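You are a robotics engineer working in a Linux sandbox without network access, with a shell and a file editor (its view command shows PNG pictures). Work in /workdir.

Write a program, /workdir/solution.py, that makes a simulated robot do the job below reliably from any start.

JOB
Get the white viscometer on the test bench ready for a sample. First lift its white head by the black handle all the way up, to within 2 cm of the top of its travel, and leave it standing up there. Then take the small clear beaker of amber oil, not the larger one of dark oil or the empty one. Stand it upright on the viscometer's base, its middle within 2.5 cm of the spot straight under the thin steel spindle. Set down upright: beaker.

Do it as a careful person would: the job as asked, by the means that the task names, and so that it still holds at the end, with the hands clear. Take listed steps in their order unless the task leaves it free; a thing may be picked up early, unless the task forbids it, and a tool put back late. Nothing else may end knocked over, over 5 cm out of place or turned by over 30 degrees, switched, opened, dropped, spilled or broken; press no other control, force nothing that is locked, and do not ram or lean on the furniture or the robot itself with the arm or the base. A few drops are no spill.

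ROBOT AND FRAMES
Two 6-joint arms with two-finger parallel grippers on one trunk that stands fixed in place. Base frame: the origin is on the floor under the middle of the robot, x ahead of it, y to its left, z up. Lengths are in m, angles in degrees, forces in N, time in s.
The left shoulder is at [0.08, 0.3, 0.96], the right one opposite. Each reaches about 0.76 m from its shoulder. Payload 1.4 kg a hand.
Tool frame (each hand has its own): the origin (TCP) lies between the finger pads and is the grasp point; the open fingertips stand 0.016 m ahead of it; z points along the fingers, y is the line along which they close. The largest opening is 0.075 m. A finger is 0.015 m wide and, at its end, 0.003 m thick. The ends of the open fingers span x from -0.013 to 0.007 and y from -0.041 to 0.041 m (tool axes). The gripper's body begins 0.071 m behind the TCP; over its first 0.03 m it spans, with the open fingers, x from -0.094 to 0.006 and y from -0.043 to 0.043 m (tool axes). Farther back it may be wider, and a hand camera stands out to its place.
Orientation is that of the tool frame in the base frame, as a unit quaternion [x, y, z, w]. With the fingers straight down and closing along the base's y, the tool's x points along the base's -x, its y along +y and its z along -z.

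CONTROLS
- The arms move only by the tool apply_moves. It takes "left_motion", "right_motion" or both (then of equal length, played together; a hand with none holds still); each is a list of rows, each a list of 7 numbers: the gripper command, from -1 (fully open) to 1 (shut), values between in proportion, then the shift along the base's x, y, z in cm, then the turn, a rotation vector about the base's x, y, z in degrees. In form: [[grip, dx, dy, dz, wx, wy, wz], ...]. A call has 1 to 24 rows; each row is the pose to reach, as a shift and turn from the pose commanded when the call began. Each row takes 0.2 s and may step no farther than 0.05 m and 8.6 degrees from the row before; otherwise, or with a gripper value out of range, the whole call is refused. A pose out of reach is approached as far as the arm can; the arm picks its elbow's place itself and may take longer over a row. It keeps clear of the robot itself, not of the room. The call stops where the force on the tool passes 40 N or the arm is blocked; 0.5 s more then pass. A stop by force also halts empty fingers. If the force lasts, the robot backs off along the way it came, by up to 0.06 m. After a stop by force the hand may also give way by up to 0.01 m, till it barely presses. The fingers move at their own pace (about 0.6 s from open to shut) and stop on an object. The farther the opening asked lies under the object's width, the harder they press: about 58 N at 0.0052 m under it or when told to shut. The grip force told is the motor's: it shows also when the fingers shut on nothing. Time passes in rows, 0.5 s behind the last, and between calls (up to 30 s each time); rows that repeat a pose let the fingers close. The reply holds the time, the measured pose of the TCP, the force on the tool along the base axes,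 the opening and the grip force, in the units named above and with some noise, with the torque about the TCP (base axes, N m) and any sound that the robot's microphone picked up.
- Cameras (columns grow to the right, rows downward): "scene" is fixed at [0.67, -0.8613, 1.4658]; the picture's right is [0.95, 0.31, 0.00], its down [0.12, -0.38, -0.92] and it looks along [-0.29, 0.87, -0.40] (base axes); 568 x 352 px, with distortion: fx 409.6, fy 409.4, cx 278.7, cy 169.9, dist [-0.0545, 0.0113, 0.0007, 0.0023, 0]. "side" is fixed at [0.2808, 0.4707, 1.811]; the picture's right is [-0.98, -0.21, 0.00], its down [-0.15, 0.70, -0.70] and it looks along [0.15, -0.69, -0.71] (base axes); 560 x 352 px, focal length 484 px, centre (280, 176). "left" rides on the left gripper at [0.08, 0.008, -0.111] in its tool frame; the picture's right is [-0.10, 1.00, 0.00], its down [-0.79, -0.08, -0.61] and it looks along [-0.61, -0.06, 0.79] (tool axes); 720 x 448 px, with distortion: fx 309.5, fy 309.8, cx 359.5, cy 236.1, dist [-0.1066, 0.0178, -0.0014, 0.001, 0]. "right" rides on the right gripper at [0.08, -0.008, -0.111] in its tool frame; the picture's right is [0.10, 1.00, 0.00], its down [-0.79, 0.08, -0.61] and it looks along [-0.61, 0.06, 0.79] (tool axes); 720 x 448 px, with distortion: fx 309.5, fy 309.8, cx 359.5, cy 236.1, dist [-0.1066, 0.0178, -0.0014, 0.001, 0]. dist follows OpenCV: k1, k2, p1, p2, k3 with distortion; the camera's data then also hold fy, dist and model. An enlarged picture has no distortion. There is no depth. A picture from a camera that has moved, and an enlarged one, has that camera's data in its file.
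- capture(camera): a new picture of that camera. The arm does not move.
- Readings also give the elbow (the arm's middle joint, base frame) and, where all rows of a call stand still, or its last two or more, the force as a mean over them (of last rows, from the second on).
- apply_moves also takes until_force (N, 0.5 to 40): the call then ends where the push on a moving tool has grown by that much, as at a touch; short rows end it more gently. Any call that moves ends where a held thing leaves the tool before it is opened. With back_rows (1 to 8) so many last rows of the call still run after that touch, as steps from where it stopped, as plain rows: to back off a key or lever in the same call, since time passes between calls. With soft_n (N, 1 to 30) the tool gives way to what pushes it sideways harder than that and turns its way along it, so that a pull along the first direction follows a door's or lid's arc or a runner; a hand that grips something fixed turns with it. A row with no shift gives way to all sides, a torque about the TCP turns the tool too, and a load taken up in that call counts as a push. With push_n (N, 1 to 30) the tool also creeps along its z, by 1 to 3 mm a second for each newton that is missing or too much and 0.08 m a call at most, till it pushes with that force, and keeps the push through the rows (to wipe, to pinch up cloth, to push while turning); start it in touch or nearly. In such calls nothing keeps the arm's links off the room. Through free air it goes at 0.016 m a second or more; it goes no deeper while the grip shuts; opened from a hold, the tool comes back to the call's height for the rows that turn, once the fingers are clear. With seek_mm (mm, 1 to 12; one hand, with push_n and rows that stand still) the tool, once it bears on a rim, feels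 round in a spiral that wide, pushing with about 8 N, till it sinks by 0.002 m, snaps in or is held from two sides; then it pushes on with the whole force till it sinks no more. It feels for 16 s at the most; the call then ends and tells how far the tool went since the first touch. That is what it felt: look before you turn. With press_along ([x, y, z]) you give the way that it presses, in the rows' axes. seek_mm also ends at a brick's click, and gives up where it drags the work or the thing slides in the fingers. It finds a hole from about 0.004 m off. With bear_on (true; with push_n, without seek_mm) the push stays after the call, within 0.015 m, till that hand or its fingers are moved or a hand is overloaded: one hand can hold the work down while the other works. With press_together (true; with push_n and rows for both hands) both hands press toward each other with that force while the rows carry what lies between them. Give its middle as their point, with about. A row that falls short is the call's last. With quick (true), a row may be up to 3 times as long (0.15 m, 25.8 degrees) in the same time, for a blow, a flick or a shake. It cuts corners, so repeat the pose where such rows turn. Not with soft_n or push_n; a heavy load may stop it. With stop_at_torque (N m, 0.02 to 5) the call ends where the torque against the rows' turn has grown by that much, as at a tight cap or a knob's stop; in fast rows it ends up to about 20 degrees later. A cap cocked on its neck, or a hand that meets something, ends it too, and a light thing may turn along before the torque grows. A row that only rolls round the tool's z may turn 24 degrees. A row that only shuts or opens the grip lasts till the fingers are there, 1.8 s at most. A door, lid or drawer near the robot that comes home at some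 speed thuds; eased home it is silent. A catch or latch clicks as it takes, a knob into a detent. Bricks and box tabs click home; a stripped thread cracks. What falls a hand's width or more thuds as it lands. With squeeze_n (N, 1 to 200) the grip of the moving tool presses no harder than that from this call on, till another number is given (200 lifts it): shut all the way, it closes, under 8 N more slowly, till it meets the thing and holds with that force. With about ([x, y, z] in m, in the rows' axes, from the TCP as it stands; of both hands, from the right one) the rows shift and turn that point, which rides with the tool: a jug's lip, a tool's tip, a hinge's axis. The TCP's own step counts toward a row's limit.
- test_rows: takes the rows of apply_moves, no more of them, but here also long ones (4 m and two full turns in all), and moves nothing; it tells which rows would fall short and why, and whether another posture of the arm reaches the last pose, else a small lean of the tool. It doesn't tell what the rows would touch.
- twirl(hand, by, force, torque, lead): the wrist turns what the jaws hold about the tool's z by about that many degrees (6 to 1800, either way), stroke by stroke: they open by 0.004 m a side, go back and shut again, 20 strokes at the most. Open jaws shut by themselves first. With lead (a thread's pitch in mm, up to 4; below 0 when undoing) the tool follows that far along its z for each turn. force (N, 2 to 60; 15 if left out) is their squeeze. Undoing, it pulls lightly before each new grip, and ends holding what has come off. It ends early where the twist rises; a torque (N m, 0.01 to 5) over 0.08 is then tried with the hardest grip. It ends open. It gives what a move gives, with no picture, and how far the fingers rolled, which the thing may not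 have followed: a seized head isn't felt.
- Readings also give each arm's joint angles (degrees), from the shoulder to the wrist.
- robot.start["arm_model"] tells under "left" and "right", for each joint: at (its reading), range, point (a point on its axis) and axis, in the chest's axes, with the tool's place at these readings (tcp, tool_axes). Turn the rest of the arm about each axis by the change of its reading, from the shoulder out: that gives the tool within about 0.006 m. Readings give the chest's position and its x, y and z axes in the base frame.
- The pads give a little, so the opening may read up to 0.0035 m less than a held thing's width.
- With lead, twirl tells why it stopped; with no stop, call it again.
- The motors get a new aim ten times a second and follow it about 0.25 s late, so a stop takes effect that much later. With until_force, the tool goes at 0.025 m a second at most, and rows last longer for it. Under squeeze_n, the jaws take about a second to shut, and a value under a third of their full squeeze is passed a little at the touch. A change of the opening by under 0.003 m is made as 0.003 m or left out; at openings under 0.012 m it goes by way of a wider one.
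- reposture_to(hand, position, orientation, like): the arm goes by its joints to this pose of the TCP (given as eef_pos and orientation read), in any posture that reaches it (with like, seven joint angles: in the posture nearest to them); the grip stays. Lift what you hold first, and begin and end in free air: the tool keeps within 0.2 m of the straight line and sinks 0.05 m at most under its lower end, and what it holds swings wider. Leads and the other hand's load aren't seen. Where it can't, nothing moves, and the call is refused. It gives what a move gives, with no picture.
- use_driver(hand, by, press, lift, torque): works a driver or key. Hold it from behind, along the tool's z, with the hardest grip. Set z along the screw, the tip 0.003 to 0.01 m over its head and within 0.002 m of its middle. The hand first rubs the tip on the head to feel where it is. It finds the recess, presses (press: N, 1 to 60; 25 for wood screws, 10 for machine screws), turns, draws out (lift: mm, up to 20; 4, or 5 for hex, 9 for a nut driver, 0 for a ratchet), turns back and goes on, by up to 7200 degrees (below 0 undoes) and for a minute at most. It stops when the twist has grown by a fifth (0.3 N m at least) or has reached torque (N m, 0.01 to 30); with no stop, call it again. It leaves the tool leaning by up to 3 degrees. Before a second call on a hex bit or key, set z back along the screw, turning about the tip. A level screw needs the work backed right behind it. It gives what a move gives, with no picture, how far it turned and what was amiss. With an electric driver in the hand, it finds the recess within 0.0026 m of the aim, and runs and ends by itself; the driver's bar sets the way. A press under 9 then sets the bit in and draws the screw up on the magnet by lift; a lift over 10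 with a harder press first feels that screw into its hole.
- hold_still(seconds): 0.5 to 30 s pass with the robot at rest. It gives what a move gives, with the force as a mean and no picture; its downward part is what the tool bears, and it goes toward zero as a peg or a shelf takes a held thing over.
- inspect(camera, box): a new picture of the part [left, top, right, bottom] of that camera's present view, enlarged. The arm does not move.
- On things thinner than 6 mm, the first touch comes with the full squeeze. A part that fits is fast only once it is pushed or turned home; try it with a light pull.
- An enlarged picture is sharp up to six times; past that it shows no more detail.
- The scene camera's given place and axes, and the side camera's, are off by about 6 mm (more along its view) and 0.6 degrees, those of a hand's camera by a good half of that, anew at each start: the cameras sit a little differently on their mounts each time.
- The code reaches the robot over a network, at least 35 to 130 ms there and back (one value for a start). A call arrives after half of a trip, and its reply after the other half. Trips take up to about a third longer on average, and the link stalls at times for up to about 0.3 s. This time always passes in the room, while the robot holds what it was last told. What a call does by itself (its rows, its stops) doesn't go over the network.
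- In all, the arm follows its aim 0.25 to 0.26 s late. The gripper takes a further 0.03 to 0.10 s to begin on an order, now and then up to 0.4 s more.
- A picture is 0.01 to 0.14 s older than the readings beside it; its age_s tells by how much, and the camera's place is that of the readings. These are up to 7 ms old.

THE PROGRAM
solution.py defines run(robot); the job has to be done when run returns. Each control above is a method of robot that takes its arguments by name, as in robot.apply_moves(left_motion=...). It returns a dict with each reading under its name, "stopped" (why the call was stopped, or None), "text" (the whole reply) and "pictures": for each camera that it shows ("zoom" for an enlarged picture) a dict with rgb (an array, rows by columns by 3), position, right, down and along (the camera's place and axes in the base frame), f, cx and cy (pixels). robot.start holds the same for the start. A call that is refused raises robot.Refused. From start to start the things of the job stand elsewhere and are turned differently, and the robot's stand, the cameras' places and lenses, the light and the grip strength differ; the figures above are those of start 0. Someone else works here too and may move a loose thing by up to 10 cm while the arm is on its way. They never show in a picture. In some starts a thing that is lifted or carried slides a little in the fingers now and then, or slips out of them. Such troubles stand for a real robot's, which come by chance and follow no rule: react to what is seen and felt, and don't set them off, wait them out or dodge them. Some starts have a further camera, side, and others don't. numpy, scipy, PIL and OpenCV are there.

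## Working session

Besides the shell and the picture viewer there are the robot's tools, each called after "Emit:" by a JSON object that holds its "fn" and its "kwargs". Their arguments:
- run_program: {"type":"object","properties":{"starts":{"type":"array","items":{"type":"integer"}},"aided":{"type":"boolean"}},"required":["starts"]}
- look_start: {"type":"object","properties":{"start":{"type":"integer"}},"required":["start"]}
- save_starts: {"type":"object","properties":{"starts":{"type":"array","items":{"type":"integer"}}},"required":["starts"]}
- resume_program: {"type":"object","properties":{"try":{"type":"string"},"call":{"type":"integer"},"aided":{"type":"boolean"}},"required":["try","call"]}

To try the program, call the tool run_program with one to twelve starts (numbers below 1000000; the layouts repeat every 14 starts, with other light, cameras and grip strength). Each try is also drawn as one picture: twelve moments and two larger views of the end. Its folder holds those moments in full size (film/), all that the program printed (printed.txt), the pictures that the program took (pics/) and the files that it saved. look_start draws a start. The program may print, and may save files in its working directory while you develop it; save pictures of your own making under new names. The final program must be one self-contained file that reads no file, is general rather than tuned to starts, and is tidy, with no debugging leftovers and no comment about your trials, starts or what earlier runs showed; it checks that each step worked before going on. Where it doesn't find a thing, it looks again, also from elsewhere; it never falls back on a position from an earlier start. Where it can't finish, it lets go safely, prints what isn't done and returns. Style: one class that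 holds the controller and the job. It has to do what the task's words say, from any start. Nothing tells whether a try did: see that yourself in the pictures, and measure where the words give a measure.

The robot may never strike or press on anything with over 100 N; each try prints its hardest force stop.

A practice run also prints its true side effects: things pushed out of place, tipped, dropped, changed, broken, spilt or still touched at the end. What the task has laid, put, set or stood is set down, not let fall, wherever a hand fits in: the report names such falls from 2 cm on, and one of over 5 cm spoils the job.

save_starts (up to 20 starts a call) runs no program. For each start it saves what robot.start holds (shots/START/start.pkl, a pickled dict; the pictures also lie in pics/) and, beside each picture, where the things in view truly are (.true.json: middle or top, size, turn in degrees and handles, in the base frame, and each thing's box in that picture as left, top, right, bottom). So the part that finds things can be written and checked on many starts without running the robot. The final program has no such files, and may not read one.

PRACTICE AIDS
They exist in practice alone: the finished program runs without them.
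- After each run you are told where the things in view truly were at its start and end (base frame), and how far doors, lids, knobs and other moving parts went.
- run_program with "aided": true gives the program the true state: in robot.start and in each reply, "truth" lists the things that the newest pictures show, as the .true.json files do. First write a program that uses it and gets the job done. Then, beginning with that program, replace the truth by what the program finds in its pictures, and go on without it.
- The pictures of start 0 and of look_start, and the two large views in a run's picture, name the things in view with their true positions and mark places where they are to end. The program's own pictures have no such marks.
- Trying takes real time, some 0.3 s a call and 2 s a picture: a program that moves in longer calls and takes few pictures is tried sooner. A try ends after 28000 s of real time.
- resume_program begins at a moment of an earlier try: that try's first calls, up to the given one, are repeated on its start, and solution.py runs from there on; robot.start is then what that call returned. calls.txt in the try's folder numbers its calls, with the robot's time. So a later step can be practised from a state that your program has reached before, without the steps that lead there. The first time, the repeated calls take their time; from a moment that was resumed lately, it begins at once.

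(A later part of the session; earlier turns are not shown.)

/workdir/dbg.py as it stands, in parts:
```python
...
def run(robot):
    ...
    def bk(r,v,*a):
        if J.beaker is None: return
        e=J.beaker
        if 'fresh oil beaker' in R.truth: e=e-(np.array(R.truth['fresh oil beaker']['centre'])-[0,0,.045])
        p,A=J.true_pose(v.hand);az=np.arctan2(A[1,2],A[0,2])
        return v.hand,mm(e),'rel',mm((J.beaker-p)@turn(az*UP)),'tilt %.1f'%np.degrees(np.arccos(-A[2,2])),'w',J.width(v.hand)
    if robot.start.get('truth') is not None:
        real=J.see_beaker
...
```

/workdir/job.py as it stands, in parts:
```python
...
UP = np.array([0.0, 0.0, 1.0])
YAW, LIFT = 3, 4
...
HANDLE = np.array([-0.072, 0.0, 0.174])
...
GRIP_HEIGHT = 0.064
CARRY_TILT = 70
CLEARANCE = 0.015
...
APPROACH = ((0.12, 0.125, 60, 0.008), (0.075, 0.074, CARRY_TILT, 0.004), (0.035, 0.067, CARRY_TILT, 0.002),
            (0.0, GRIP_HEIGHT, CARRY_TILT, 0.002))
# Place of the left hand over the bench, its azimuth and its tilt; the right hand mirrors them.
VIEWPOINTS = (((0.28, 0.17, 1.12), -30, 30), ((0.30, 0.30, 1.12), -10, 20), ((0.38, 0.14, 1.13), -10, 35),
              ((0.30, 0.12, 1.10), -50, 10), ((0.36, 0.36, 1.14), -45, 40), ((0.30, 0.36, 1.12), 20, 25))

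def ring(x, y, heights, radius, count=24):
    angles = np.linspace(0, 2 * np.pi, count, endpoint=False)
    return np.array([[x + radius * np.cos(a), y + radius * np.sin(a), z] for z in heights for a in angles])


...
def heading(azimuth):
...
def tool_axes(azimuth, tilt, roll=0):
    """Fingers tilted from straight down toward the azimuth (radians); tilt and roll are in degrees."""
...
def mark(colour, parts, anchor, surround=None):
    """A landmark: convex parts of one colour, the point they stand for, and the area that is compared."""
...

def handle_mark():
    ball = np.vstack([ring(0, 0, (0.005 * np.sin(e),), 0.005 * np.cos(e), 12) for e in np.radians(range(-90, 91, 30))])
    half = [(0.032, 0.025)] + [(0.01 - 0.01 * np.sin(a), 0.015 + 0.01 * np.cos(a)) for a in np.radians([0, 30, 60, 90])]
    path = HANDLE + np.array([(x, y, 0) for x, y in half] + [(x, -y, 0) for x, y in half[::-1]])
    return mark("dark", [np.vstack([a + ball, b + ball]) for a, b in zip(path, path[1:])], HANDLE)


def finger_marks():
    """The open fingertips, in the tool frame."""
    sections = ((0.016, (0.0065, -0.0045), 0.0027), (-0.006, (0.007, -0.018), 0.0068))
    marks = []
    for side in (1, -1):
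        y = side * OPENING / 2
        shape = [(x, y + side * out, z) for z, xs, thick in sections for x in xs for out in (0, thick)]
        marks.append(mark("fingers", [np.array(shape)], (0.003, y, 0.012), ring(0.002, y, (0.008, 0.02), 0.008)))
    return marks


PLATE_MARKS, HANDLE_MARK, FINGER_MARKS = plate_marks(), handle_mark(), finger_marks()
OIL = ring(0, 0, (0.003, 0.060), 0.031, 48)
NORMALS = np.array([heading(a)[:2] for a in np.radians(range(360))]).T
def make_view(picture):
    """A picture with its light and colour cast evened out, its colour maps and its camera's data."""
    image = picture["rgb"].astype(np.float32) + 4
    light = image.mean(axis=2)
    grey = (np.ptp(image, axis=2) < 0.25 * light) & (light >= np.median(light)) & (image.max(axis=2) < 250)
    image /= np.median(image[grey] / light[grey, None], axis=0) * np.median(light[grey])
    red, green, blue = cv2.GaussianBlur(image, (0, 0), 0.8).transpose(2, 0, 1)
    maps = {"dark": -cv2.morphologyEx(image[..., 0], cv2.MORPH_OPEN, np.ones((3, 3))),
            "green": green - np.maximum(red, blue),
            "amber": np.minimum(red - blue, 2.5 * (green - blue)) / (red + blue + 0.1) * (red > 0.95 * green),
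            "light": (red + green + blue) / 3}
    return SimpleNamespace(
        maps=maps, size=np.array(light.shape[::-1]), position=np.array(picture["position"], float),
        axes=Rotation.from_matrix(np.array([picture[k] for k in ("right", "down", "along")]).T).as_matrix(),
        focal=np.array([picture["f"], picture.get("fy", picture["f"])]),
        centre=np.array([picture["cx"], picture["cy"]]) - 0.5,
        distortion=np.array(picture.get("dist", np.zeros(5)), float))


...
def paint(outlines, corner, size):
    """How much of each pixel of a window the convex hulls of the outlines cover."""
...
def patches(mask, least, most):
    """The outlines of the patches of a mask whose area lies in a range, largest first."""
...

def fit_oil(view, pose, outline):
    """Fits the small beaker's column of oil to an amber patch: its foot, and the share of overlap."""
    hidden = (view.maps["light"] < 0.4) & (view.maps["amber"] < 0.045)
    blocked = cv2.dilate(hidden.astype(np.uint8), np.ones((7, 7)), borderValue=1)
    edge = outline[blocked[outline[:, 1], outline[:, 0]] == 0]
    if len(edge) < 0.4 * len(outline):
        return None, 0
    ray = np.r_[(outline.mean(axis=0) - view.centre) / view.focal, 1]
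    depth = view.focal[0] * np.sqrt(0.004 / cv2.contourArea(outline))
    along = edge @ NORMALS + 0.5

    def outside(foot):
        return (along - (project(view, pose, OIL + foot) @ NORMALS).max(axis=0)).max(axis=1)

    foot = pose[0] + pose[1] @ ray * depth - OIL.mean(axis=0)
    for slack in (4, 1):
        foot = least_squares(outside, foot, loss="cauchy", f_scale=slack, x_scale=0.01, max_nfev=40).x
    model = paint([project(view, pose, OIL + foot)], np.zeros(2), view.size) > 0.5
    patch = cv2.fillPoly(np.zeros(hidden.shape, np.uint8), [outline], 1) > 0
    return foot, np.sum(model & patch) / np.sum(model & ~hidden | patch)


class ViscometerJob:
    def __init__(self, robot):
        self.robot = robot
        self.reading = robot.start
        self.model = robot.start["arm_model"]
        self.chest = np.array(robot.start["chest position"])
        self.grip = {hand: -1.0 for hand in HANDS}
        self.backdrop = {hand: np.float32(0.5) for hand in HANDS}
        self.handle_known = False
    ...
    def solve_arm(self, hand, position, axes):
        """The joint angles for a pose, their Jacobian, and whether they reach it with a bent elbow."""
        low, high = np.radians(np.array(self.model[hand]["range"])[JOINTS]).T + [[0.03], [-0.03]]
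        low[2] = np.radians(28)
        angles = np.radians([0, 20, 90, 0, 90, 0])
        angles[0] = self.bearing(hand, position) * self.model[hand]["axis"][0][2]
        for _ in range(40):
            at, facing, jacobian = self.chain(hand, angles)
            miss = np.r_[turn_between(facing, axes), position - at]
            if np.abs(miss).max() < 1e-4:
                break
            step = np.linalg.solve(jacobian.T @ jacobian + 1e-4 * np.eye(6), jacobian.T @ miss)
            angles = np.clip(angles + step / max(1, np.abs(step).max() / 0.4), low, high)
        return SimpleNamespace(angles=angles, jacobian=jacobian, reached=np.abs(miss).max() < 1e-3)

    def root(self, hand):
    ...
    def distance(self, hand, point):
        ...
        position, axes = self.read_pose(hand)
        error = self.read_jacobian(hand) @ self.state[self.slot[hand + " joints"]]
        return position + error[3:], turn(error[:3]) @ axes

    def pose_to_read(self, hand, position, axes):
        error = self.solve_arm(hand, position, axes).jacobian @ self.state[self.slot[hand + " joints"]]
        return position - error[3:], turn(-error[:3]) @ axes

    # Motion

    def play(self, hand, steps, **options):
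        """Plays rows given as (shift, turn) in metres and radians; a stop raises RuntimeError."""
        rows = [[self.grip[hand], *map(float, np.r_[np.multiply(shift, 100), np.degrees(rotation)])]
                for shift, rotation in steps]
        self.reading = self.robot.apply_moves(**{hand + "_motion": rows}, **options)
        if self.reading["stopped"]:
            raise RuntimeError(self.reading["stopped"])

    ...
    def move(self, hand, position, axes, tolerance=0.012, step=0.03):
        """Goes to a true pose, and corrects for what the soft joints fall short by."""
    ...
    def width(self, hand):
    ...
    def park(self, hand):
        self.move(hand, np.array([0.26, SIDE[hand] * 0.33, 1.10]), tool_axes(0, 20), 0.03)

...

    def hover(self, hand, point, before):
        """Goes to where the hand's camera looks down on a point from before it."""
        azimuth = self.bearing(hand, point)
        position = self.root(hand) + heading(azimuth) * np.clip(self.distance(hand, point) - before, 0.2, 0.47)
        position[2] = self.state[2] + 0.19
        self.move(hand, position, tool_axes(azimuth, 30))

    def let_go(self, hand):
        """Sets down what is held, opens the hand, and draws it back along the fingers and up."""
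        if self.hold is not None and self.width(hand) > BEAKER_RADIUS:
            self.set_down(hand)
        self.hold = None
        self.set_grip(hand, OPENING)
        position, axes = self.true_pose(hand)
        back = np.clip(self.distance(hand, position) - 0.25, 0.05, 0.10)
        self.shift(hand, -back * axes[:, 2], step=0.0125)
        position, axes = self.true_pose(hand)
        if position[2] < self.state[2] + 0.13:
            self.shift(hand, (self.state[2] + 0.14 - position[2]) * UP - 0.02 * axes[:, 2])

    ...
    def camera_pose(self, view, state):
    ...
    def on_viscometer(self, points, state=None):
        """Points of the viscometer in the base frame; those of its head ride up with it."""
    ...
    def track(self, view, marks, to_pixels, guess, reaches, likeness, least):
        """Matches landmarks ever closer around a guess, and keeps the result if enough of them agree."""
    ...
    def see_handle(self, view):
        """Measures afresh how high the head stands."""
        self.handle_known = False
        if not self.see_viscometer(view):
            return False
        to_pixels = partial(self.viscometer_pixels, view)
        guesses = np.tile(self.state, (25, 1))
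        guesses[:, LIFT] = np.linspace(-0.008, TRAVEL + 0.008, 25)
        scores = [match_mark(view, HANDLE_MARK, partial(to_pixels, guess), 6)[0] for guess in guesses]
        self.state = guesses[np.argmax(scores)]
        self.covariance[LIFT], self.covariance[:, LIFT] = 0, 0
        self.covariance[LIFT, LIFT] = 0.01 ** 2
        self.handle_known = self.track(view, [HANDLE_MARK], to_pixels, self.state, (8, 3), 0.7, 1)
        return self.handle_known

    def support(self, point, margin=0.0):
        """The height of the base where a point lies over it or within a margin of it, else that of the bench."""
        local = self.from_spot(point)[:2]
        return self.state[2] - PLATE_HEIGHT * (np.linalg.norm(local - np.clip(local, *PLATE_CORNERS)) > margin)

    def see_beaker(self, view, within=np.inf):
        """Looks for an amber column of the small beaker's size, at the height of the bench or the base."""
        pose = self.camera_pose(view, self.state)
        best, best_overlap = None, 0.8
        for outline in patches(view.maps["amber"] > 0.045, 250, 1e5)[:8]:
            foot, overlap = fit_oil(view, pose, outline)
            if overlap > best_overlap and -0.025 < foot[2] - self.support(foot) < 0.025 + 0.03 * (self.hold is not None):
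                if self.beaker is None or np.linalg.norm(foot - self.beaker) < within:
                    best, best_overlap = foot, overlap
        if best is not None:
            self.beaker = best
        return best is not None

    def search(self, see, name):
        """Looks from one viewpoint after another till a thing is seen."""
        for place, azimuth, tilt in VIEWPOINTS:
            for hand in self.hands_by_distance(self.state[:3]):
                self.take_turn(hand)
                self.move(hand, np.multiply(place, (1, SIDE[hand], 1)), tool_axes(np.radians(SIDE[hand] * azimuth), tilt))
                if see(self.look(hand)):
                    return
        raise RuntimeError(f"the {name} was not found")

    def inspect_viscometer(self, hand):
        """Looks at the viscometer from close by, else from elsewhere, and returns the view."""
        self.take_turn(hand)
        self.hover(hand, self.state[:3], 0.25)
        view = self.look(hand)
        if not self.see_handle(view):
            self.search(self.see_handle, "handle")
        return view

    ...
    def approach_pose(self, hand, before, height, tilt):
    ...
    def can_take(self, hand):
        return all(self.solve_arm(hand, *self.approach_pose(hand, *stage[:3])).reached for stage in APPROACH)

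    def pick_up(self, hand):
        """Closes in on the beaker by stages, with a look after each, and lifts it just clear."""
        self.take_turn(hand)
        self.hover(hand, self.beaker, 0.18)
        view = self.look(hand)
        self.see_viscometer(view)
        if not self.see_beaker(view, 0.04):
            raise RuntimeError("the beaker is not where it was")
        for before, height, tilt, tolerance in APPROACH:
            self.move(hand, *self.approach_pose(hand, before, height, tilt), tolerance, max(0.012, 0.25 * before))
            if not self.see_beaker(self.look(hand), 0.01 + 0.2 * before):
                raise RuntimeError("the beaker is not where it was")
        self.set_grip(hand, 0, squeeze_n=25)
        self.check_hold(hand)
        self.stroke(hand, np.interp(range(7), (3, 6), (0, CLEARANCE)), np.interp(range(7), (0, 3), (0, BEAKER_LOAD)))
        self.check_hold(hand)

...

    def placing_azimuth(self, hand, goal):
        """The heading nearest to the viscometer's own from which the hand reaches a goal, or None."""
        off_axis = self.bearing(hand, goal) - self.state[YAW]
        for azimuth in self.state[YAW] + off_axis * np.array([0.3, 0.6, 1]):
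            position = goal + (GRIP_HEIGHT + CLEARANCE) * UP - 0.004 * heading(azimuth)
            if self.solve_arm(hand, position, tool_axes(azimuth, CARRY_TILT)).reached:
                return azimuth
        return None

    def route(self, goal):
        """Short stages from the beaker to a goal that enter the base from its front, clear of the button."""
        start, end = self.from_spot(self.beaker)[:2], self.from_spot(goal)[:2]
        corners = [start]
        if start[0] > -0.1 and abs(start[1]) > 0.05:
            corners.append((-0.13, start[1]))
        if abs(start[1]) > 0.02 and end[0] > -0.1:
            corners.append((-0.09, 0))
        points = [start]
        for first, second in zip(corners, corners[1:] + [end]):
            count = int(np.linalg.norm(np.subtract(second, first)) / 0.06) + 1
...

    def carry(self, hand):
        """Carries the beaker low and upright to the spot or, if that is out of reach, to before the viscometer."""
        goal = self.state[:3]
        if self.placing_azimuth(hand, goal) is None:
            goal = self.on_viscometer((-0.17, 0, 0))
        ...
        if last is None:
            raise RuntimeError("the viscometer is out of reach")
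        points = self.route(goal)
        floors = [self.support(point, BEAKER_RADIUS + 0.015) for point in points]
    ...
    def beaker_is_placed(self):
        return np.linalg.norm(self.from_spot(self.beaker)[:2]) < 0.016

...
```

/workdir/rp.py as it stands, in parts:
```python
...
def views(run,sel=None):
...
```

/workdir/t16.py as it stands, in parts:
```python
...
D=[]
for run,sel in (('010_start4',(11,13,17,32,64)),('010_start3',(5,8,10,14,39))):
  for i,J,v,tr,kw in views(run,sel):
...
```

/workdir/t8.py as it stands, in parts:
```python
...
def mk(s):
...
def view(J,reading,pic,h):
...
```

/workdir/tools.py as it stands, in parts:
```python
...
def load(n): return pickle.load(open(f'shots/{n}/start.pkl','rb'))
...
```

View /workdir/pics/m.png

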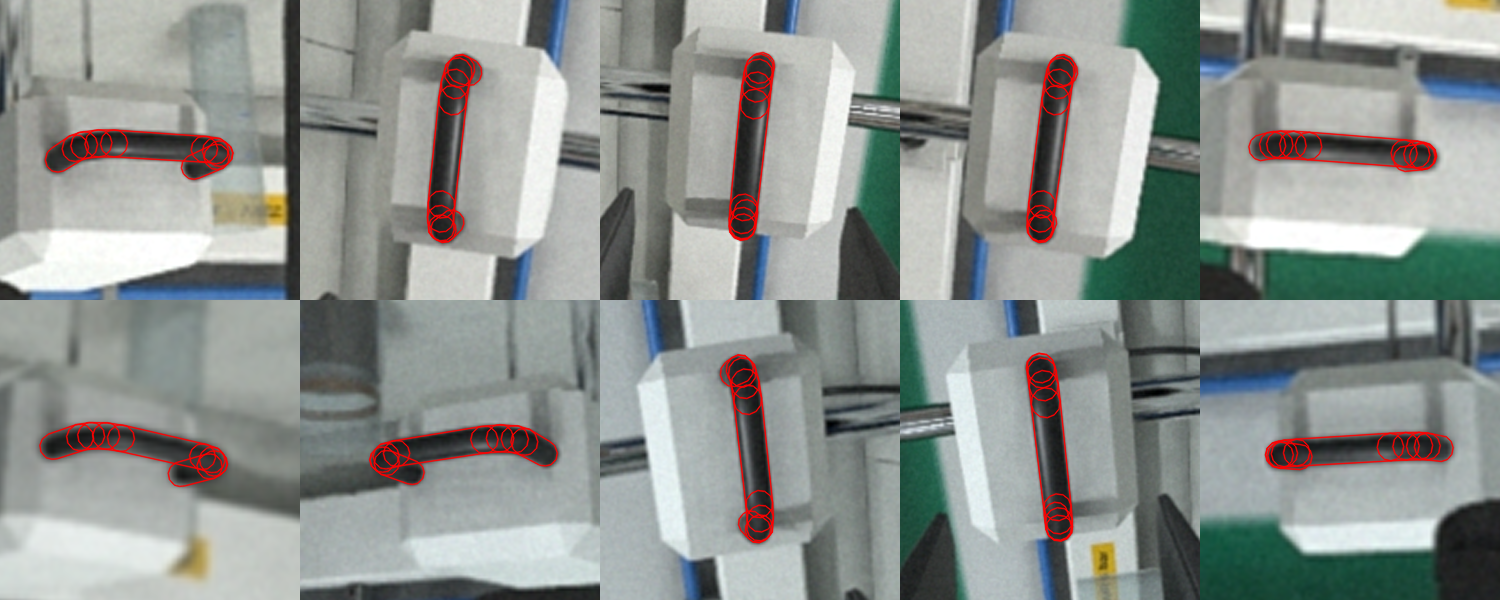

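```bash
cd /workdir; python3 - <<'E'
import re
s=open('job.py').read()
def rep(a,b):
    global s
    assert s.count(a)==1,(s.count(a),a)
    s=s.replace(a,b)
def between(a,b,new):
    global s
    i=s.index(a);j=s.index(b,i);s=s[:i]+new+s[j:]
between("def handle_mark():","def finger_marks",'''def handle_mark():
    """The handle: a tube bent to a U."""
    ball = 0.0046 * np.vstack([ring(0, 0, (np.sin(e),), np.cos(e), 12) for e in np.radians(range(-90, 91, 30))])
    bend = [(0.01 - 0.01 * np.sin(a), 0.0175 + 0.01 * np.cos(a)) for a in np.radians([0, 30, 60, 90])]
    half = [(0.029, 0.0275)] + bend
    path = HANDLE + np.array([(x, y, 0) for x, y in half] + [(x, -y, 0) for x, y in half[::-1]])
    return mark("dark", [np.vstack([a + ball, b + ball]) for a, b in zip(path, path[1:])], HANDLE)


''')
rep("OIL = ring(0, 0, (0.003, 0.060), 0.031, 48)","OIL = ring(0, 0, (0.003, 0.0585), 0.030, 48)")
rep('''(red + blue + 0.1) * (red > 0.95 * green),''','''(red + blue + 0.1),''')
between("def fit_oil(","class ViscometerJob",'''def grow(mask, pixels):
    return cv2.dilate(mask.astype(np.uint8), np.ones((2 * pixels + 1,) * 2), borderValue=1) > 0


def fit_oil(to_pixels, edge, foot, height, spread):
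    """Fits the outline of the oil to points on its edge, with the beaker's foot near a given height."""
    along = edge[::len(edge) // 150 + 1] @ NORMALS + 1

    def misfit(foot, slack):
        outside = (along - (to_pixels(OIL + foot) @ NORMALS).max(axis=0)).max(axis=1)
        damped = np.sign(outside) * slack * np.sqrt(np.log1p((outside / slack) ** 2))
        return np.r_[damped * np.sqrt(8 / len(along)), (foot[2] - height) / spread]

    for slack in (5, 1.5):
        foot = least_squares(misfit, foot, args=(slack,), x_scale=0.01, max_nfev=30).x
    return foot


def rate_oil(view, outline, amber, hidden):
    """How well an outline holds oil: the amber share inside it, less that of a band around it."""
    inside = paint([outline], np.zeros(2), view.size) > 0.5
    shown = inside & ~hidden
    if shown.sum() < max(200, 0.6 * cv2.contourArea(cv2.convexHull(outline.astype(np.float32)))):
        return 0
    if not 0.06 < np.median(view.maps["amber"][shown]) < 0.36:
        return 0
    band = grow(inside, int(0.1 * np.sqrt(inside.sum())) + 3) & ~grow(inside, 2)
    band &= cv2.dilate(inside.astype(np.uint8), np.ones((61, 61))) > 0
    return amber[shown].mean() - amber[band].mean()


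''')
rep('''    band = grow(inside, int(0.1 * np.sqrt(inside.sum())) + 3) & ~grow(inside, 2)
    band &= cv2.dilate(inside.astype(np.uint8), np.ones((61, 61))) > 0
''','''    band = grow(inside, int(0.1 * np.sqrt(inside.sum())) + 3) & ~grow(inside, 2)
''')
rep("np.ones((2 * pixels + 1,) * 2), borderValue=1) > 0","np.ones((2 * pixels + 1,) * 2)) > 0")
between("    def see_beaker(","    def search(",'''    def see_beaker(self, view, within=None):
        """Looks for an amber column of the small beaker's size: anywhere, or within a distance of its last place."""
        pose = self.camera_pose(view, self.state)
        to_pixels = partial(project, view, pose)
        hidden = (view.maps["light"] < 0.4) & (np.abs(view.maps["amber"]) < 0.06)
        cut_off = grow(np.pad(hidden[1:-1, 1:-1], 1, constant_values=True), 3)
        best, best_rating = None, 0.72
        for threshold in (0.03, 0.055, 0.09):
            amber = (view.maps["amber"] > threshold) & ~hidden
            for outline in patches(amber, 200, 1.5e5)[:10]:
                edge = outline[~cut_off[outline[:, 1], outline[:, 0]]]
                ray = pose[1] @ np.r_[(outline.mean(axis=0) - view.centre) / view.focal, 1]
                foot = pose[0] + ray * view.focal[0] * np.sqrt(0.0036 / cv2.contourArea(outline)) - OIL.mean(axis=0)
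                if within and cv2.pointPolygonTest(outline, tuple(to_pixels(self.beaker + OIL.mean(axis=0))), False) > 0:
                    foot = self.beaker
                if len(edge) < 30 or abs(foot[2] - self.state[2]) > 0.2:
                    continue
                if self.hold is None:
                    for _ in range(2):
                        foot = fit_oil(to_pixels, edge, foot, self.support(foot), 0.003)
                else:
                    foot = fit_oil(to_pixels, edge, foot, self.beaker[2], 0.02)
                if np.linalg.norm(foot - self.beaker) < within if within else abs(foot[2] - self.support(foot)) < 0.015:
                    rating = rate_oil(view, to_pixels(OIL + foot), amber, hidden)
                    if rating > best_rating:
                        best, best_rating = foot, rating
        if best is not None:
            self.beaker = best
        self.rating = best_rating
        return best is not None

''')
between("        self.state = guesses[np.argmax(scores)]","    def support(",'''        if max(scores) > 0.8:
            self.state = guesses[np.argmax(scores)]
            self.covariance[LIFT], self.covariance[:, LIFT] = 0, 0
            self.covariance[LIFT, LIFT] = 0.01 ** 2
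            self.handle_known = self.track(view, [HANDLE_MARK], to_pixels, self.state, (8, 3), 0.8, 1)
        return self.handle_known

''')
rep('''        low[2] = np.radians(28)
''','')
rep("reached=np.abs(miss).max() < 1e-3)","reached=np.abs(miss).max() < 1e-3 and angles[2] > np.radians(25))")
rep('''        return SimpleNamespace(angles=angles, jacobian=jacobian, reached=''','''        return SimpleNamespace(angles=angles, jacobian=jacobian,
                               reached=''')
rep("tool_axes(0, 20), 0.03)","tool_axes(0, 30), 0.03)")
between("    def hover(","    def let_go(",'''    def hover(self, hand, point, before, height, tilt):
        """Goes to where the hand's camera looks down on a point from before it."""
        azimuth = self.bearing(hand, point)
        position = self.root(hand) + heading(azimuth) * np.clip(self.distance(hand, point) - before, 0.2, 0.5)
        position[2] = self.state[2] + height
        self.move(hand, position, tool_axes(azimuth, tilt))

''')
rep("self.hover(hand, self.state[:3], 0.25)","self.hover(hand, self.state[:3], 0.28, 0.25, 44)")
rep("self.hover(hand, self.beaker, 0.18)","self.hover(hand, self.beaker, 0.19, 0.19, 35)")
between("VIEWPOINTS = ","\n\n\ndef ring",'''VIEWPOINTS = (((0.28, 0.17, 1.12), -30, 35), ((0.36, 0.14, 1.13), -10, 42), ((0.30, 0.30, 1.10), -10, 28),
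              ((0.30, 0.12, 1.06), -50, 20), ((0.36, 0.36, 1.14), -45, 45), ((0.30, 0.36, 1.10), 20, 30))''')
between("    def placing_azimuth(","    def route(",'''    def placing(self, hand, goal):
        """A place at the goal or just short of it that the hand reaches, headed as nearly as it can like the viscometer."""
        bearing = self.bearing(hand, goal)
        for short, share in ((0, 0.3), (0.004, 0.3), (0.004, 0.6), (0.008, 0.6), (0.008, 1), (0.012, 1)):
            place, azimuth = goal - short * heading(bearing), share * bearing + (1 - share) * self.state[YAW]
            if self.reaches(hand, place + (GRIP_HEIGHT + CLEARANCE) * UP, tool_axes(azimuth, CARRY_TILT)):
                return place, azimuth
        return None

''')
between("        goal = self.state[:3]\n","        points = self.route(goal)",'''        placing = self.placing(hand, self.state[:3]) or self.placing(hand, self.on_viscometer((-0.17, 0, 0)))
        if placing is None:
            raise RuntimeError("the viscometer is out of reach")
        goal, last = placing
''')
rep("all(self.solve_arm(hand, *self.approach_pose(hand, *stage[:3])).reached for stage in APPROACH)","all(self.reaches(hand, *self.approach_pose(hand, *stage[:3])) for stage in APPROACH)")
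rep('''    # Motion
''','''    def reaches(self, hand, position, axes):
        return self.solve_arm(hand, *self.pose_to_read(hand, position, axes)).reached

    # Motion
''')
rep("[:2]) < 0.016","[:2]) < 0.018")
open('job.py','w').write(s)
E
cat > t17.py <<'E'
import sys,time
from rp import *
for run in sys.argv[1:]:
  for i,J,v,tr,kw in views(run):
    J.state=v.after.copy();t=time.time()
    if i<6: continue
    foot=np.array(tr['fresh oil beaker']['centre'])-[0,0,.045] if 'fresh oil beaker' in tr else None
    held=abs(J.width(v.hand)-.066)<.004
    low=v.tool[0][2]<1.01
    if low and foot is not None: J.beaker=foot+[.004,.003,0]
    if held: J.hold=np.zeros(3)
    else: J.hold=None
    ok=J.see_beaker(v,.03 if low else None)
    print(run,i,'held' if held else 'low' if low else 'high',ok,'%.2f'%J.rating,(np.round((J.beaker-foot)*1000).astype(int) if foot is not None else J.beaker) if ok else foot is not None,'%.1fs'%(time.time()-t))
E
python3 t17.py 010_start3 010_start4 | awk '{printf "%s | ", $0; if (NR%2==0) print ""}' | sed 's/010_start//g'; python3 - <<'E'
from t8 import *
J=mk(load(0))
for p,a,t in VIEWPOINTS+(((.26,.33,1.1),0,30),): 
    s=J.solve_arm('left',np.array(p),tool_axes(np.radians(a),t));print(s.reached,np.degrees(s.angles).round())
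for r in (.2,.3,.4,.5):
  for z,t in ((.25,44),(.19,35)):
    s=J.solve_arm('left',np.array([.06+r,.3,.876+z]),tool_axes(0,t));print(r,z,s.reached,np.degrees(s.angles).round())
E
```

```text
3 8 high False 0.72 True 0.2s | 3 10 high False 0.72 True 0.2s | 
3 14 high False 0.72 True 0.1s | 3 22 high False 0.72 True 0.3s | 
3 24 high True 0.91 [ 1 -3 -2] 0.3s | 3 27 high True 0.92 [-1 -4 -1] 0.6s | 
3 33 high True 0.91 [-1  0 -2] 0.2s | 3 36 high True 0.87 [-10 -10  -3] 0.2s | 
3 39 high True 0.86 [ 6 -4 -4] 0.2s | 3 41 high True 0.91 [ 1 -4 -2] 0.3s | 
3 43 high True 0.92 [ 2 -2 -3] 0.2s | 3 45 low True 0.95 [ 6 -5 -4] 0.2s | 
3 49 high True 0.93 [ 3 -3 -3] 0.2s | 3 51 high True 0.92 [ 2 -3 -2] 0.3s | 
3 54 high True 0.90 [ 0 -3 -2] 0.7s | 3 60 high True 0.91 [-3  1 -3] 0.2s | 
3 65 high True 0.87 [-11 -11  -3] 0.2s | 3 68 high True 0.86 [ 5 -4 -4] 0.2s | 
3 70 high True 0.93 [ 3 -2 -3] 0.2s | 3 74 high True 0.92 [ 3 -3 -3] 0.2s | 
3 76 high True 0.93 [ 2 -2 -2] 0.3s | 3 79 high True 0.89 [ 0 -4 -1] 0.8s | 
3 85 high True 0.91 [-2  2 -3] 0.3s | 3 90 high True 0.87 [-11 -12  -3] 0.3s | 
3 93 high True 0.82 [ 9 -5 -3] 0.2s | 3 95 high True 0.93 [ 3 -2 -3] 0.2s | 
3 99 high True 0.91 [ 4 -4 -3] 0.3s | 3 101 high True 0.92 [ 2 -2 -2] 0.3s | 
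3 104 high True 0.89 [ 0 -3 -2] 0.8s | 3 110 high True 0.91 [-2  1 -3] 0.3s | 
3 114 high True 0.87 [-10 -11  -3] 0.3s | 3 117 high True 0.86 [ 5 -4 -4] 0.2s | 
3 119 high True 0.93 [ 2 -2 -3] 0.2s | 3 121 low True 0.95 [ 7 -4 -3] 0.2s | 
3 123 low True 0.96 [ 0 -3  0] 0.2s | 3 126 low True 0.96 [-2 -3  0] 0.2s | 
3 130 low True 0.97 [-2 -3  0] 0.2s | 3 132 held True 0.97 [-2 -3  0] 0.1s | 
3 134 held True 0.97 [-2 -3  1] 0.1s | 3 135 held True 0.97 [-2 -3  1] 0.1s | 
3 138 held True 0.97 [-2 -3  0] 0.1s | 3 140 held True 0.96 [-2 -4  1] 0.1s | 
3 142 held True 0.96 [-2 -3  2] 0.1s | 3 145 held True 0.97 [0 0 2] 0.1s | 
3 147 held True 0.96 [-2 -1  2] 0.1s | 3 157 high True 0.89 [ 4 -3 -5] 0.2s | 
3 159 high True 0.88 [ 0 -1 -3] 0.3s | 3 162 high True 0.88 [-1 -3 -2] 0.7s | 
3 168 high False 0.72 True 0.2s | 3 172 high False 0.72 True 0.1s | 
3 175 high True 0.88 [ 2 -2 -4] 0.2s | 4 8 high True 0.91 [13  1 -5] 0.3s | 
4 11 high True 0.93 [ 5 -1 -5] 0.4s | 4 13 high False 0.72 True 0.0s | 
4 17 high False 0.72 True 0.0s | 4 25 high True 0.93 [ 1  1 -2] 0.4s | 
4 27 high True 0.90 [-3 -1 -1] 0.8s | 4 30 high True 0.89 [ 2  0 -1] 0.2s | 
4 32 high False 0.72 True 0.0s | 4 36 high False 0.72 True 0.0s | 
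4 45 high True 0.93 [ 3 -1 -2] 0.5s | 4 47 high True 0.89 [-1 -3 -1] 0.6s | 
4 50 high True 0.89 [ 3 -1 -1] 0.2s | 4 55 high True 0.90 [ -9 -11  -1] 0.4s | 
4 61 high False 0.72 True 0.5s | 4 64 high True 0.92 [ 2 -2 -2] 0.5s | 
4 66 high True 0.91 [-1  1 -1] 0.8s | 4 68 high True 0.92 [ 3 -1 -3] 0.5s | 
4 71 low True 0.95 [ 8 -2 -3] 0.9s | 4 73 low True 0.93 [ 1 -2  1] 0.6s | 
4 76 low True 0.95 [ 1 -5  1] 0.4s | 4 78 low True 0.96 [ 2 -4  1] 0.5s | 
4 80 held True 0.96 [ 2 -5  0] 0.3s | 4 82 held True 0.96 [ 3 -4  3] 0.3s | 
4 86 held True 0.96 [ 3 -4  2] 0.3s | 4 89 held True 0.96 [ 2 -2  3] 0.3s | 
4 91 held True 0.98 [ 2 -4  2] 0.2s | 4 93 held True 0.97 [ 1 -5  1] 0.2s | 
4 95 held True 0.97 [ 0 -5  1] 0.1s | 4 99 held True 0.95 [-1 -5  1] 0.2s | 
4 102 held True 0.95 [ 1 -6  2] 0.1s | 4 114 high True 0.92 [ 3 -3 -3] 0.5s | 
4 116 high True 0.89 [ 0 -3 -2] 0.7s | True [ 31. -18.  91.  73.  90.   1.]
True [ 33.  -5.  81.  64. 105.  18.]
True [ -2. -16.  92.  77.  84. -11.]
True [ 36.   0.  86.  75.  85. -13.]
False [-27.   3.  68.  86.  48. -65.]
True [-13. -17.  93.  74.  94.   6.]
True [-11. -25.  98.  78.  85. -10.]
0.2 0.25 True [  0. -36. 102.  70.  90.   0.]
0.2 0.19 True [  0. -34. 112.  67.  90.   0.]
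0.3 0.25 True [  0. -17.  93.  60.  90.   0.]
0.3 0.19 True [  0. -14. 101.  58.  90.   0.]
0.4 0.25 True [ 0.  3. 76. 57. 90.  0.]
0.4 0.19 True [ 0.  8. 81. 56. 90.  0.]
0.5 0.25 True [ 0. 31. 38. 67. 90.  0.]
0.5 0.19 True [ 0. 35. 42. 68. 90.  0.]
```

```bash
cd /workdir; sed -i 's/((0.36, 0.36, 1.14), -45, 45)/((0.34, 0.34, 1.10), -35, 42)/' job.py; python3 - <<'E'
s=open('/workdir/dbg.py').read()
s=s.replace("'w',J.width(v.hand)\n","'w',J.width(v.hand),'r%.2f'%J.rating\n")
open('/workdir/dbg.py','w').write(s)
E
cat job.py dbg.py > solution.py
cat > sm.sh <<'E'
#!/bin/bash
for d in runs/$1_start*; do echo "== $d"; grep -E "False \('(left|right)', \[|see_beaker False|EXC|HELPED|  ! " $d/trace.txt | cut -c1-${2:-150}; grep -E "see_fingers.*True" $d/trace.txt | cut -c1-40 | tr '\n' ' '; grep stroke $d/trace.txt | sed -E 's/^([0-9]+) stroke  \((-?[0-9]+), (-?[0-9]+),.*/\1:\2>\3/' | tr '\n' ' '; echo; done
E
chmod +x sm.sh
```

```text
(no output)
```

Emit:
{"fn": "run_program", "kwargs": {"starts": [0,1,5,9,11,12], "aided": true}}

```text
start 0: the program ran to its end; ended at 83 s after 69 calls; force stops 0; side effects: none; picture: runs/011_start0/film.png
truly, at the start (base frame, m): viscometer head middle [0.623, -0.2, 1.05], slid to 0.105 (shut 0.0, open 0.105); fresh oil beaker middle [0.502, -0.032, 0.905], turned -28.0 degrees; viscometer pad top [0.59, -0.2, 0.876], turned 90.0 degrees; red cartridge plunger middle [0.41, 0.47, 0.931], slid to -0.0 (shut 0.0, open 0.026); empty beaker middle [0.41, -0.331, 0.905], turned -90.0 degrees; spring cartridge middle [0.41, 0.47, 0.887], turned -90.0 degrees; particle counter door middle [0.491, -0.578, 1.004], turned to 0.0 degrees (shut 0.0, open 110.0); green cartridge plunger middle [0.41,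 0.57, 0.931], slid to -0.0 (shut 0.0, open 0.026); spring cartridge middle [0.41, 0.57, 0.887], turned -90.0 degrees; spring tester crosshead middle [0.61, 0.5, 1.041], slid to 0.0 (shut 0.0, open 0.06); bench scale tare button middle [0.604, 0.145, 0.879], slid to -0.0 (shut 0.0, open 0.002); sipper probe middle [0.59, -0.575, 1.17], slid to 0.0 (shut 0.0, open 0.155); viscometer button middle [0.56, -0.265, 0.884], slid to -0.0 (shut 0.0, open 0.005); particle counter button middle [0.491, -0.762, 0.97], slid to -0.0 (shut 0.0, open 0.005); spring tester handwheel middle [0.645, 0.495, 1.155], turned to 0.0 degrees (shut 0.0, open 1080.0); bench scale middle [0.69, 0.2, 0.869], turned -90.0 degrees
truly, at the end (base frame, m): viscometer head middle [0.623, -0.2, 1.155], slid to 0.0 (shut 0.0, open 0.105); fresh oil beaker middle [0.582, -0.211, 0.921], turned -57.0 degrees; viscometer pad top [0.59, -0.2, 0.876], turned 90.0 degrees; empty beaker middle [0.41, -0.331, 0.905], turned -90.0 degrees; red cartridge plunger middle [0.41, 0.47, 0.931], slid to -0.0 (shut 0.0, open 0.026); spring cartridge middle [0.41, 0.47, 0.887], turned -90.0 degrees; green cartridge plunger middle [0.41, 0.57, 0.931], slid to -0.0 (shut 0.0, open 0.026); viscometer spindle middle [0.59, -0.2, 1.024], turned to 0.0 degrees (shut 0.0, open 360.0); particle counter door middle [0.491, -0.578, 1.004], turned to 0.0 degrees (shut 0.0, open 110.0); spring cartridge middle [0.41, 0.57, 0.887], turned -90.0 degrees; viscometer button middle [0.56, -0.265, 0.884], slid to -0.0 (shut 0.0, open 0.005); spring tester crosshead middle [0.61, 0.5, 1.041], slid to 0.0 (shut 0.0, open 0.06); sipper probe middle [0.59, -0.575, 1.17], slid to 0.0 (shut 0.0, open 0.155); spring tester handwheel middle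 [0.645, 0.495, 1.155], turned to 0.0 degrees (shut 0.0, open 1080.0)
truly, parts that move: viscometer head slides from 0 (shut) to 105 (open) mm: 105 at the start, 0 to 105 on the way, 0 at the end; red cartridge plunger slides from 0 (shut) to 26 (open) mm: -0 at the start, -0 to -0 on the way, -0 at the end; particle counter door turns from 0 (shut) to 110 (open) degrees: 0 at the start, 0 to 0 on the way, 0 at the end; green cartridge plunger slides from 0 (shut) to 26 (open) mm: -0 at the start, -0 to -0 on the way, -0 at the end; spring tester crosshead slides from 0 (shut) to 60 (open) mm: 0 at the start, 0 to 0 on the way, 0 at the end; bench scale tare button slides from 0 (shut) to 2 (open) mm: -0 at the start, -0 to -0 on the way, -0 at the end; sipper probe slides from 0 (shut) to 155 (open) mm: 0 at the start, 0 to 0 on the way, 0 at the end; viscometer button slides from 0 (shut) to 5 (open) mm: -0 at the start, -0 to -0 on the way, -0 at the end
Done: the head is up and the beaker is under the spindle.

start 1: the program ran to its end; ended at 78 s after 63 calls; force stops 0; side effects: none; picture: runs/011_start1/film.png
truly, at the start (base frame, m): viscometer head middle [0.623, -0.1, 1.05], slid to 0.105 (shut 0.0, open 0.105); fresh oil beaker middle [0.405, -0.022, 0.905], turned 43.0 degrees; viscometer pad top [0.59, -0.1, 0.876], turned 90.0 degrees; empty beaker middle [0.445, -0.28, 0.905], turned -90.0 degrees; bench scale tare button middle [0.604, 0.245, 0.879], slid to -0.0 (shut 0.0, open 0.002); pressure switch middle [0.416, -0.274, 0.668], turned 167.0 degrees; pressure switch middle [0.415, -0.338, 0.668], turned 149.0 degrees; spring cartridge middle [0.41, 0.57, 0.887], turned -90.0 degrees; particle counter door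 middle [0.491, -0.478, 1.004], turned to 0.0 degrees (shut 0.0, open 110.0); viscometer button middle [0.56, -0.165, 0.884], slid to -0.0 (shut 0.0, open 0.005); bench scale middle [0.69, 0.3, 0.869], turned -90.0 degrees; switches drawer middle [0.53, -0.305, 0.682], slid to 0.0 (shut 0.0, open 0.384); viscometer spindle middle [0.59, -0.1, 0.919], turned to 0.0 degrees (shut 0.0, open 360.0); spring cartridge middle [0.41, 0.67, 0.887], turned -90.0 degrees; spring tester crosshead middle [0.61, 0.6, 1.041], slid to 0.0 (shut 0.0, open 0.06); used oil beaker middle [0.725, -0.3, 0.915], turned -90.0 degrees
truly, at the end (base frame, m): viscometer head middle [0.623, -0.1, 1.155], slid to 0.0 (shut 0.0, open 0.105); fresh oil beaker middle [0.593, -0.097, 0.921], turned 12.0 degrees; viscometer pad top [0.59, -0.1, 0.876], turned 90.0 degrees; empty beaker middle [0.445, -0.28, 0.905], turned -90.0 degrees; particle counter door middle [0.491, -0.478, 1.004], turned to 0.0 degrees (shut 0.0, open 110.0); sipper probe middle [0.59, -0.475, 1.17], slid to 0.0 (shut 0.0, open 0.155); viscometer button middle [0.56, -0.165, 0.884], slid to -0.0 (shut 0.0, open 0.005); viscometer spindle middle [0.59, -0.1, 1.024], turned to 0.0 degrees (shut 0.0, open 360.0); green cartridge plunger middle [0.41, 0.67, 0.931], slid to -0.0 (shut 0.0, open 0.026); bench scale tare button middle [0.604, 0.245, 0.879], slid to -0.0 (shut 0.0, open 0.002); particle counter button middle [0.491, -0.662, 0.97], slid to -0.0 (shut 0.0, open 0.005); spring tester crosshead middle [0.61, 0.6, 1.041], slid to 0.0 (shut 0.0, open 0.06)
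truly, parts that move: viscometer head slides from 0 (shut) to 105 (open) mm: 105 at the start, 0 to 105 on the way, 0 at the end; bench scale tare button slides from 0 (shut) to 2 (open) mm: -0 at the start, -0 to -0 on the way, -0 at the end; particle counter door turns from 0 (shut) to 110 (open) degrees: 0 at the start, 0 to 0 on the way, 0 at the end; viscometer button slides from 0 (shut) to 5 (open) mm: -0 at the start, -0 to -0 on the way, -0 at the end; switches drawer slides from 0 (shut) to 384 (open) mm: 0 at the start, 0 to 0 on the way, 0 at the end; viscometer spindle turns from 0 (shut) to 360 (open) degrees: 0 at the start, 0 to 0 on the way, 0 at the end; spring tester crosshead slides from 0 (shut) to 60 (open) mm: 0 at the start, 0 to 0 on the way, 0 at the end; sipper probe slides from 0 (shut) to 155 (open) mm: 0 at the start, 0 to 0 on the way, 0 at the end
Done: the head is up and the beaker is under the spindle.

start 5: the program ran to its end; ended at 77 s after 64 calls; force stops 0; side effects: none; picture: runs/011_start5/film.png
truly, at the start (base frame, m): viscometer head middle [0.673, 0.05, 1.05], slid to 0.105 (shut 0.0, open 0.105); fresh oil beaker middle [0.434, 0.219, 0.905], turned -124.0 degrees; viscometer pad top [0.64, 0.05, 0.876], turned 90.0 degrees; empty beaker middle [0.46, -0.096, 0.905], turned -90.0 degrees; particle counter door middle [0.541, -0.328, 1.004], turned to 0.0 degrees (shut 0.0, open 110.0); bench scale tare button middle [0.654, 0.395, 0.879], slid to -0.0 (shut 0.0, open 0.002); aluminium test block middle [0.518, -0.507, 0.676], turned -85.0 degrees; switches drawer middle [0.58, -0.155, 0.682], slid to 0.0 (shut 0.0, open 0.384); stirring rod middle [0.45, -0.65, 0.864], turned -90.0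 degrees; viscometer button middle [0.61, -0.015, 0.884], slid to -0.0 (shut 0.0, open 0.005); viscometer spindle middle [0.64, 0.05, 0.919], turned to 0.0 degrees (shut 0.0, open 360.0); sipper probe middle [0.64, -0.325, 1.17], slid to 0.0 (shut 0.0, open 0.155); spring cartridge middle [0.46, 0.72, 0.887], turned -90.0 degrees; red cartridge plunger middle [0.46, 0.72, 0.931], slid to -0.0 (shut 0.0, open 0.026)
truly, at the end (base frame, m): viscometer head middle [0.673, 0.05, 1.155], slid to 0.0 (shut 0.0, open 0.105); fresh oil beaker middle [0.644, 0.046, 0.921], turned -120.0 degrees; viscometer pad top [0.64, 0.05, 0.876], turned 90.0 degrees; particle counter door middle [0.541, -0.328, 1.004], turned to 0.0 degrees (shut 0.0, open 110.0); particle counter button middle [0.541, -0.512, 0.97], slid to -0.0 (shut 0.0, open 0.005); empty beaker middle [0.46, -0.096, 0.905], turned -90.0 degrees; sipper probe middle [0.64, -0.325, 1.17], slid to 0.0 (shut 0.0, open 0.155); stirring rod middle [0.45, -0.65, 0.864], turned -90.0 degrees
truly, parts that move: viscometer head slides from 0 (shut) to 105 (open) mm: 105 at the start, 0 to 105 on the way, 0 at the end; particle counter door turns from 0 (shut) to 110 (open) degrees: 0 at the start, 0 to 0 on the way, 0 at the end; bench scale tare button slides from 0 (shut) to 2 (open) mm: -0 at the start, -0 to -0 on the way, -0 at the end; switches drawer slides from 0 (shut) to 384 (open) mm: 0 at the start, 0 to 0 on the way, 0 at the end; viscometer button slides from 0 (shut) to 5 (open) mm: -0 at the start, -0 to -0 on the way, -0 at the end; viscometer spindle turns from 0 (shut) to 360 (open) degrees: 0 at the start, 0 to 0 on the way, 0 at the end; sipper probe slides from 0 (shut) to 155 (open) mm: 0 at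 the start, 0 to 0 on the way, 0 at the end; red cartridge plunger slides from 0 (shut) to 26 (open) mm: -0 at the start, -0 to -0 on the way, -0 at the end
Done: the head is up and the beaker is under the spindle.

start 9: the program ran to its end; ended at 92 s after 73 calls; force stops 0; side effects: none; picture: runs/011_start9/film.png
truly, at the start (base frame, m): viscometer head middle [0.773, -0.05, 1.05], slid to 0.105 (shut 0.0, open 0.105); fresh oil beaker middle [0.581, 0.101, 0.905], turned -34.0 degrees; viscometer pad top [0.74, -0.05, 0.876], turned 90.0 degrees; empty beaker middle [0.511, -0.23, 0.905], turned -90.0 degrees; spring cartridge middle [0.56, 0.62, 0.887], turned -90.0 degrees; bench scale tare button middle [0.754, 0.295, 0.879], slid to -0.0 (shut 0.0, open 0.002); red cartridge plunger middle [0.56, 0.62, 0.931], slid to -0.0 (shut 0.0, open 0.026); particle counter door middle [0.641, -0.428, 1.004], turned to 0.0 degrees (shut 0.0, open 110.0); pressure switch middle [0.637, -0.29, 0.668], turned -150.0 degrees; pressure switch middle [0.636, -0.221, 0.668], turned 148.0 degrees; switches drawer middle [0.68, -0.255, 0.682], slid to 0.0 (shut 0.0, open 0.384); viscometer button middle [0.71, -0.115, 0.884], slid to -0.0 (shut 0.0, open 0.005); bench scale middle [0.84, 0.35, 0.869], turned -90.0 degrees
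truly, at the end (base frame, m): viscometer head middle [0.773, -0.05, 1.155], slid to 0.0 (shut 0.0, open 0.105); fresh oil beaker middle [0.741, -0.046, 0.921], turned -54.0 degrees; viscometer pad top [0.74, -0.05, 0.876], turned 90.0 degrees; empty beaker middle [0.511, -0.23, 0.905], turned -90.0 degrees; particle counter door middle [0.641, -0.428, 1.004], turned to 0.0 degrees (shut 0.0, open 110.0)
truly, parts that move: viscometer head slides from 0 (shut) to 105 (open) mm: 105 at the start, 0 to 105 on the way, 0 at the end; bench scale tare button slides from 0 (shut) to 2 (open) mm: -0 at the start, -0 to -0 on the way, -0 at the end; red cartridge plunger slides from 0 (shut) to 26 (open) mm: -0 at the start, -0 to -0 on the way, -0 at the end; particle counter door turns from 0 (shut) to 110 (open) degrees: 0 at the start, 0 to 0 on the way, 0 at the end; switches drawer slides from 0 (shut) to 384 (open) mm: 0 at the start, 0 to 0 on the way, 0 at the end; viscometer button slides from 0 (shut) to 5 (open) mm: -0 at the start, -0 to -0 on the way, -0 at the end; viscometer spindle turns from 0 (shut) to 360 (open) degrees: 0 at the start, 0 to 0 on the way, 0 at the end; sipper probe slides from 0 (shut) to 155 (open) mm: 0 at the start, 0 to 0 on the way, 0 at the end
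Done: the head is up and the beaker is under the spindle.

start 11: the program ran to its end; ended at 78 s after 64 calls; force stops 0; side effects: none; picture: runs/011_start11/film.png
truly, at the start (base frame, m): viscometer head middle [0.673, 0.05, 1.05], slid to 0.105 (shut 0.0, open 0.105); fresh oil beaker middle [0.463, 0.312, 0.905], turned -112.0 degrees; viscometer pad top [0.64, 0.05, 0.876], turned 90.0 degrees; particle counter door middle [0.541, -0.328, 1.004], turned to 0.0 degrees (shut 0.0, open 110.0); empty beaker middle [0.46, -0.058, 0.905], turned -90.0 degrees; bench scale tare button middle [0.654, 0.395, 0.879], slid to -0.0 (shut 0.0, open 0.002); aluminium test block middle [0.518, -0.507, 0.676], turned -85.0 degrees; switches drawer middle [0.58, -0.155, 0.682], slid to 0.0 (shut 0.0, open 0.384); stirring rod middle [0.45, -0.65, 0.864], turned -90.0 degrees; viscometer button middle [0.61, -0.015, 0.884], slid to -0.0 (shut 0.0, open 0.005); viscometer spindle middle [0.64, 0.05, 0.919], turned to 0.0 degrees (shut 0.0, open 360.0); sipper probe middle [0.64, -0.325, 1.17], slid to 0.0 (shut 0.0, open 0.155)
truly, at the end (base frame, m): viscometer head middle [0.673, 0.05, 1.155], slid to 0.0 (shut 0.0, open 0.105); fresh oil beaker middle [0.645, 0.047, 0.921], turned -122.0 degrees; viscometer pad top [0.64, 0.05, 0.876], turned 90.0 degrees; particle counter door middle [0.541, -0.328, 1.004], turned to 0.0 degrees (shut 0.0, open 110.0); particle counter button middle [0.541, -0.512, 0.97], slid to -0.0 (shut 0.0, open 0.005); sipper probe middle [0.64, -0.325, 1.17], slid to 0.0 (shut 0.0, open 0.155); empty beaker middle [0.46, -0.058, 0.905], turned -90.0 degrees; stirring rod middle [0.45, -0.65, 0.864], turned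 -90.0 degrees; bench scale tare button middle [0.654, 0.395, 0.879], slid to -0.0 (shut 0.0, open 0.002)
truly, parts that move: viscometer head slides from 0 (shut) to 105 (open) mm: 105 at the start, 0 to 105 on the way, 0 at the end; particle counter door turns from 0 (shut) to 110 (open) degrees: 0 at the start, 0 to 0 on the way, 0 at the end; bench scale tare button slides from 0 (shut) to 2 (open) mm: -0 at the start, -0 to -0 on the way, -0 at the end; switches drawer slides from 0 (shut) to 384 (open) mm: 0 at the start, 0 to 0 on the way, 0 at the end; viscometer button slides from 0 (shut) to 5 (open) mm: -0 at the start, -0 to -0 on the way, -0 at the end; viscometer spindle turns from 0 (shut) to 360 (open) degrees: 0 at the start, 0 to 0 on the way, 0 at the end; sipper probe slides from 0 (shut) to 155 (open) mm: 0 at the start, 0 to 0 on the way, 0 at the end; particle counter button slides from 0 (shut) to 5 (open) mm: -0 at the start, -0 to -0 on the way, -0 at the end
Done: the head is up and the beaker is under the spindle.

start 12: the program ran to its end; ended at 82 s after 64 calls; force stops 0; side effects: none; picture: runs/011_start12/film.png
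truly, at the start (base frame, m): viscometer head middle [0.773, 0.05, 1.05], slid to 0.105 (shut 0.0, open 0.105); fresh oil beaker middle [0.568, 0.031, 0.905], turned -28.0 degrees; viscometer pad top [0.74, 0.05, 0.876], turned 90.0 degrees; empty beaker middle [0.518, -0.13, 0.905], turned -90.0 degrees; particle counter door middle [0.641, -0.328, 1.004], turned to 0.0 degrees (shut 0.0, open 110.0); pressure switch middle [0.637, -0.19, 0.668], turned -150.0 degrees; aluminium test block middle [0.618, -0.507, 0.676], turned -85.0 degrees; switches drawer middle [0.68, -0.155, 0.682], slid to 0.0 (shut 0.0, open 0.384); stirring rod middle [0.55, -0.65, 0.864], turned -90.0 degrees; viscometer button middle [0.71, -0.015, 0.884], slid to -0.0 (shut 0.0, open 0.005); viscometer spindle middle [0.74, 0.05, 0.919], turned to 0.0 degrees (shut 0.0, open 360.0); used oil beaker middle [0.798, -0.15, 0.915], turned -90.0 degrees; sipper probe middle [0.74, -0.325, 1.17], slid to 0.0 (shut 0.0, open 0.155)
truly, at the end (base frame, m): viscometer head middle [0.773, 0.05, 1.155], slid to 0.0 (shut 0.0, open 0.105); fresh oil beaker middle [0.74, 0.048, 0.921], turned -13.0 degrees; viscometer pad top [0.74, 0.05, 0.876], turned 90.0 degrees; empty beaker middle [0.518, -0.13, 0.905], turned -90.0 degrees; particle counter door middle [0.641, -0.328, 1.004], turned to 0.0 degrees (shut 0.0, open 110.0); particle counter button middle [0.641, -0.512, 0.97], slid to -0.0 (shut 0.0, open 0.005)
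truly, parts that move: viscometer head slides from 0 (shut) to 105 (open) mm: 105 at the start, 0 to 105 on the way, 0 at the end; particle counter door turns from 0 (shut) to 110 (open) degrees: 0 at the start, 0 to 0 on the way, 0 at the end; switches drawer slides from 0 (shut) to 384 (open) mm: 0 at the start, 0 to 0 on the way, 0 at the end; viscometer button slides from 0 (shut) to 5 (open) mm: -0 at the start, -0 to -0 on the way, -0 at the end; viscometer spindle turns from 0 (shut) to 360 (open) degrees: 0 at the start, 0 to 0 on the way, 0 at the end; sipper probe slides from 0 (shut) to 155 (open) mm: 0 at the start, 0 to 0 on the way, 0 at the end; bench scale tare button slides from 0 (shut) to 2 (open) mm: -0 at the start, -0 to -0 on the way, -0 at the end; particle counter button slides from 0 (shut) to 5 (open) mm: -0 at the start, -0 to -0 on the way, -0 at the end
Done: the head is up and the beaker is under the spindle.
```

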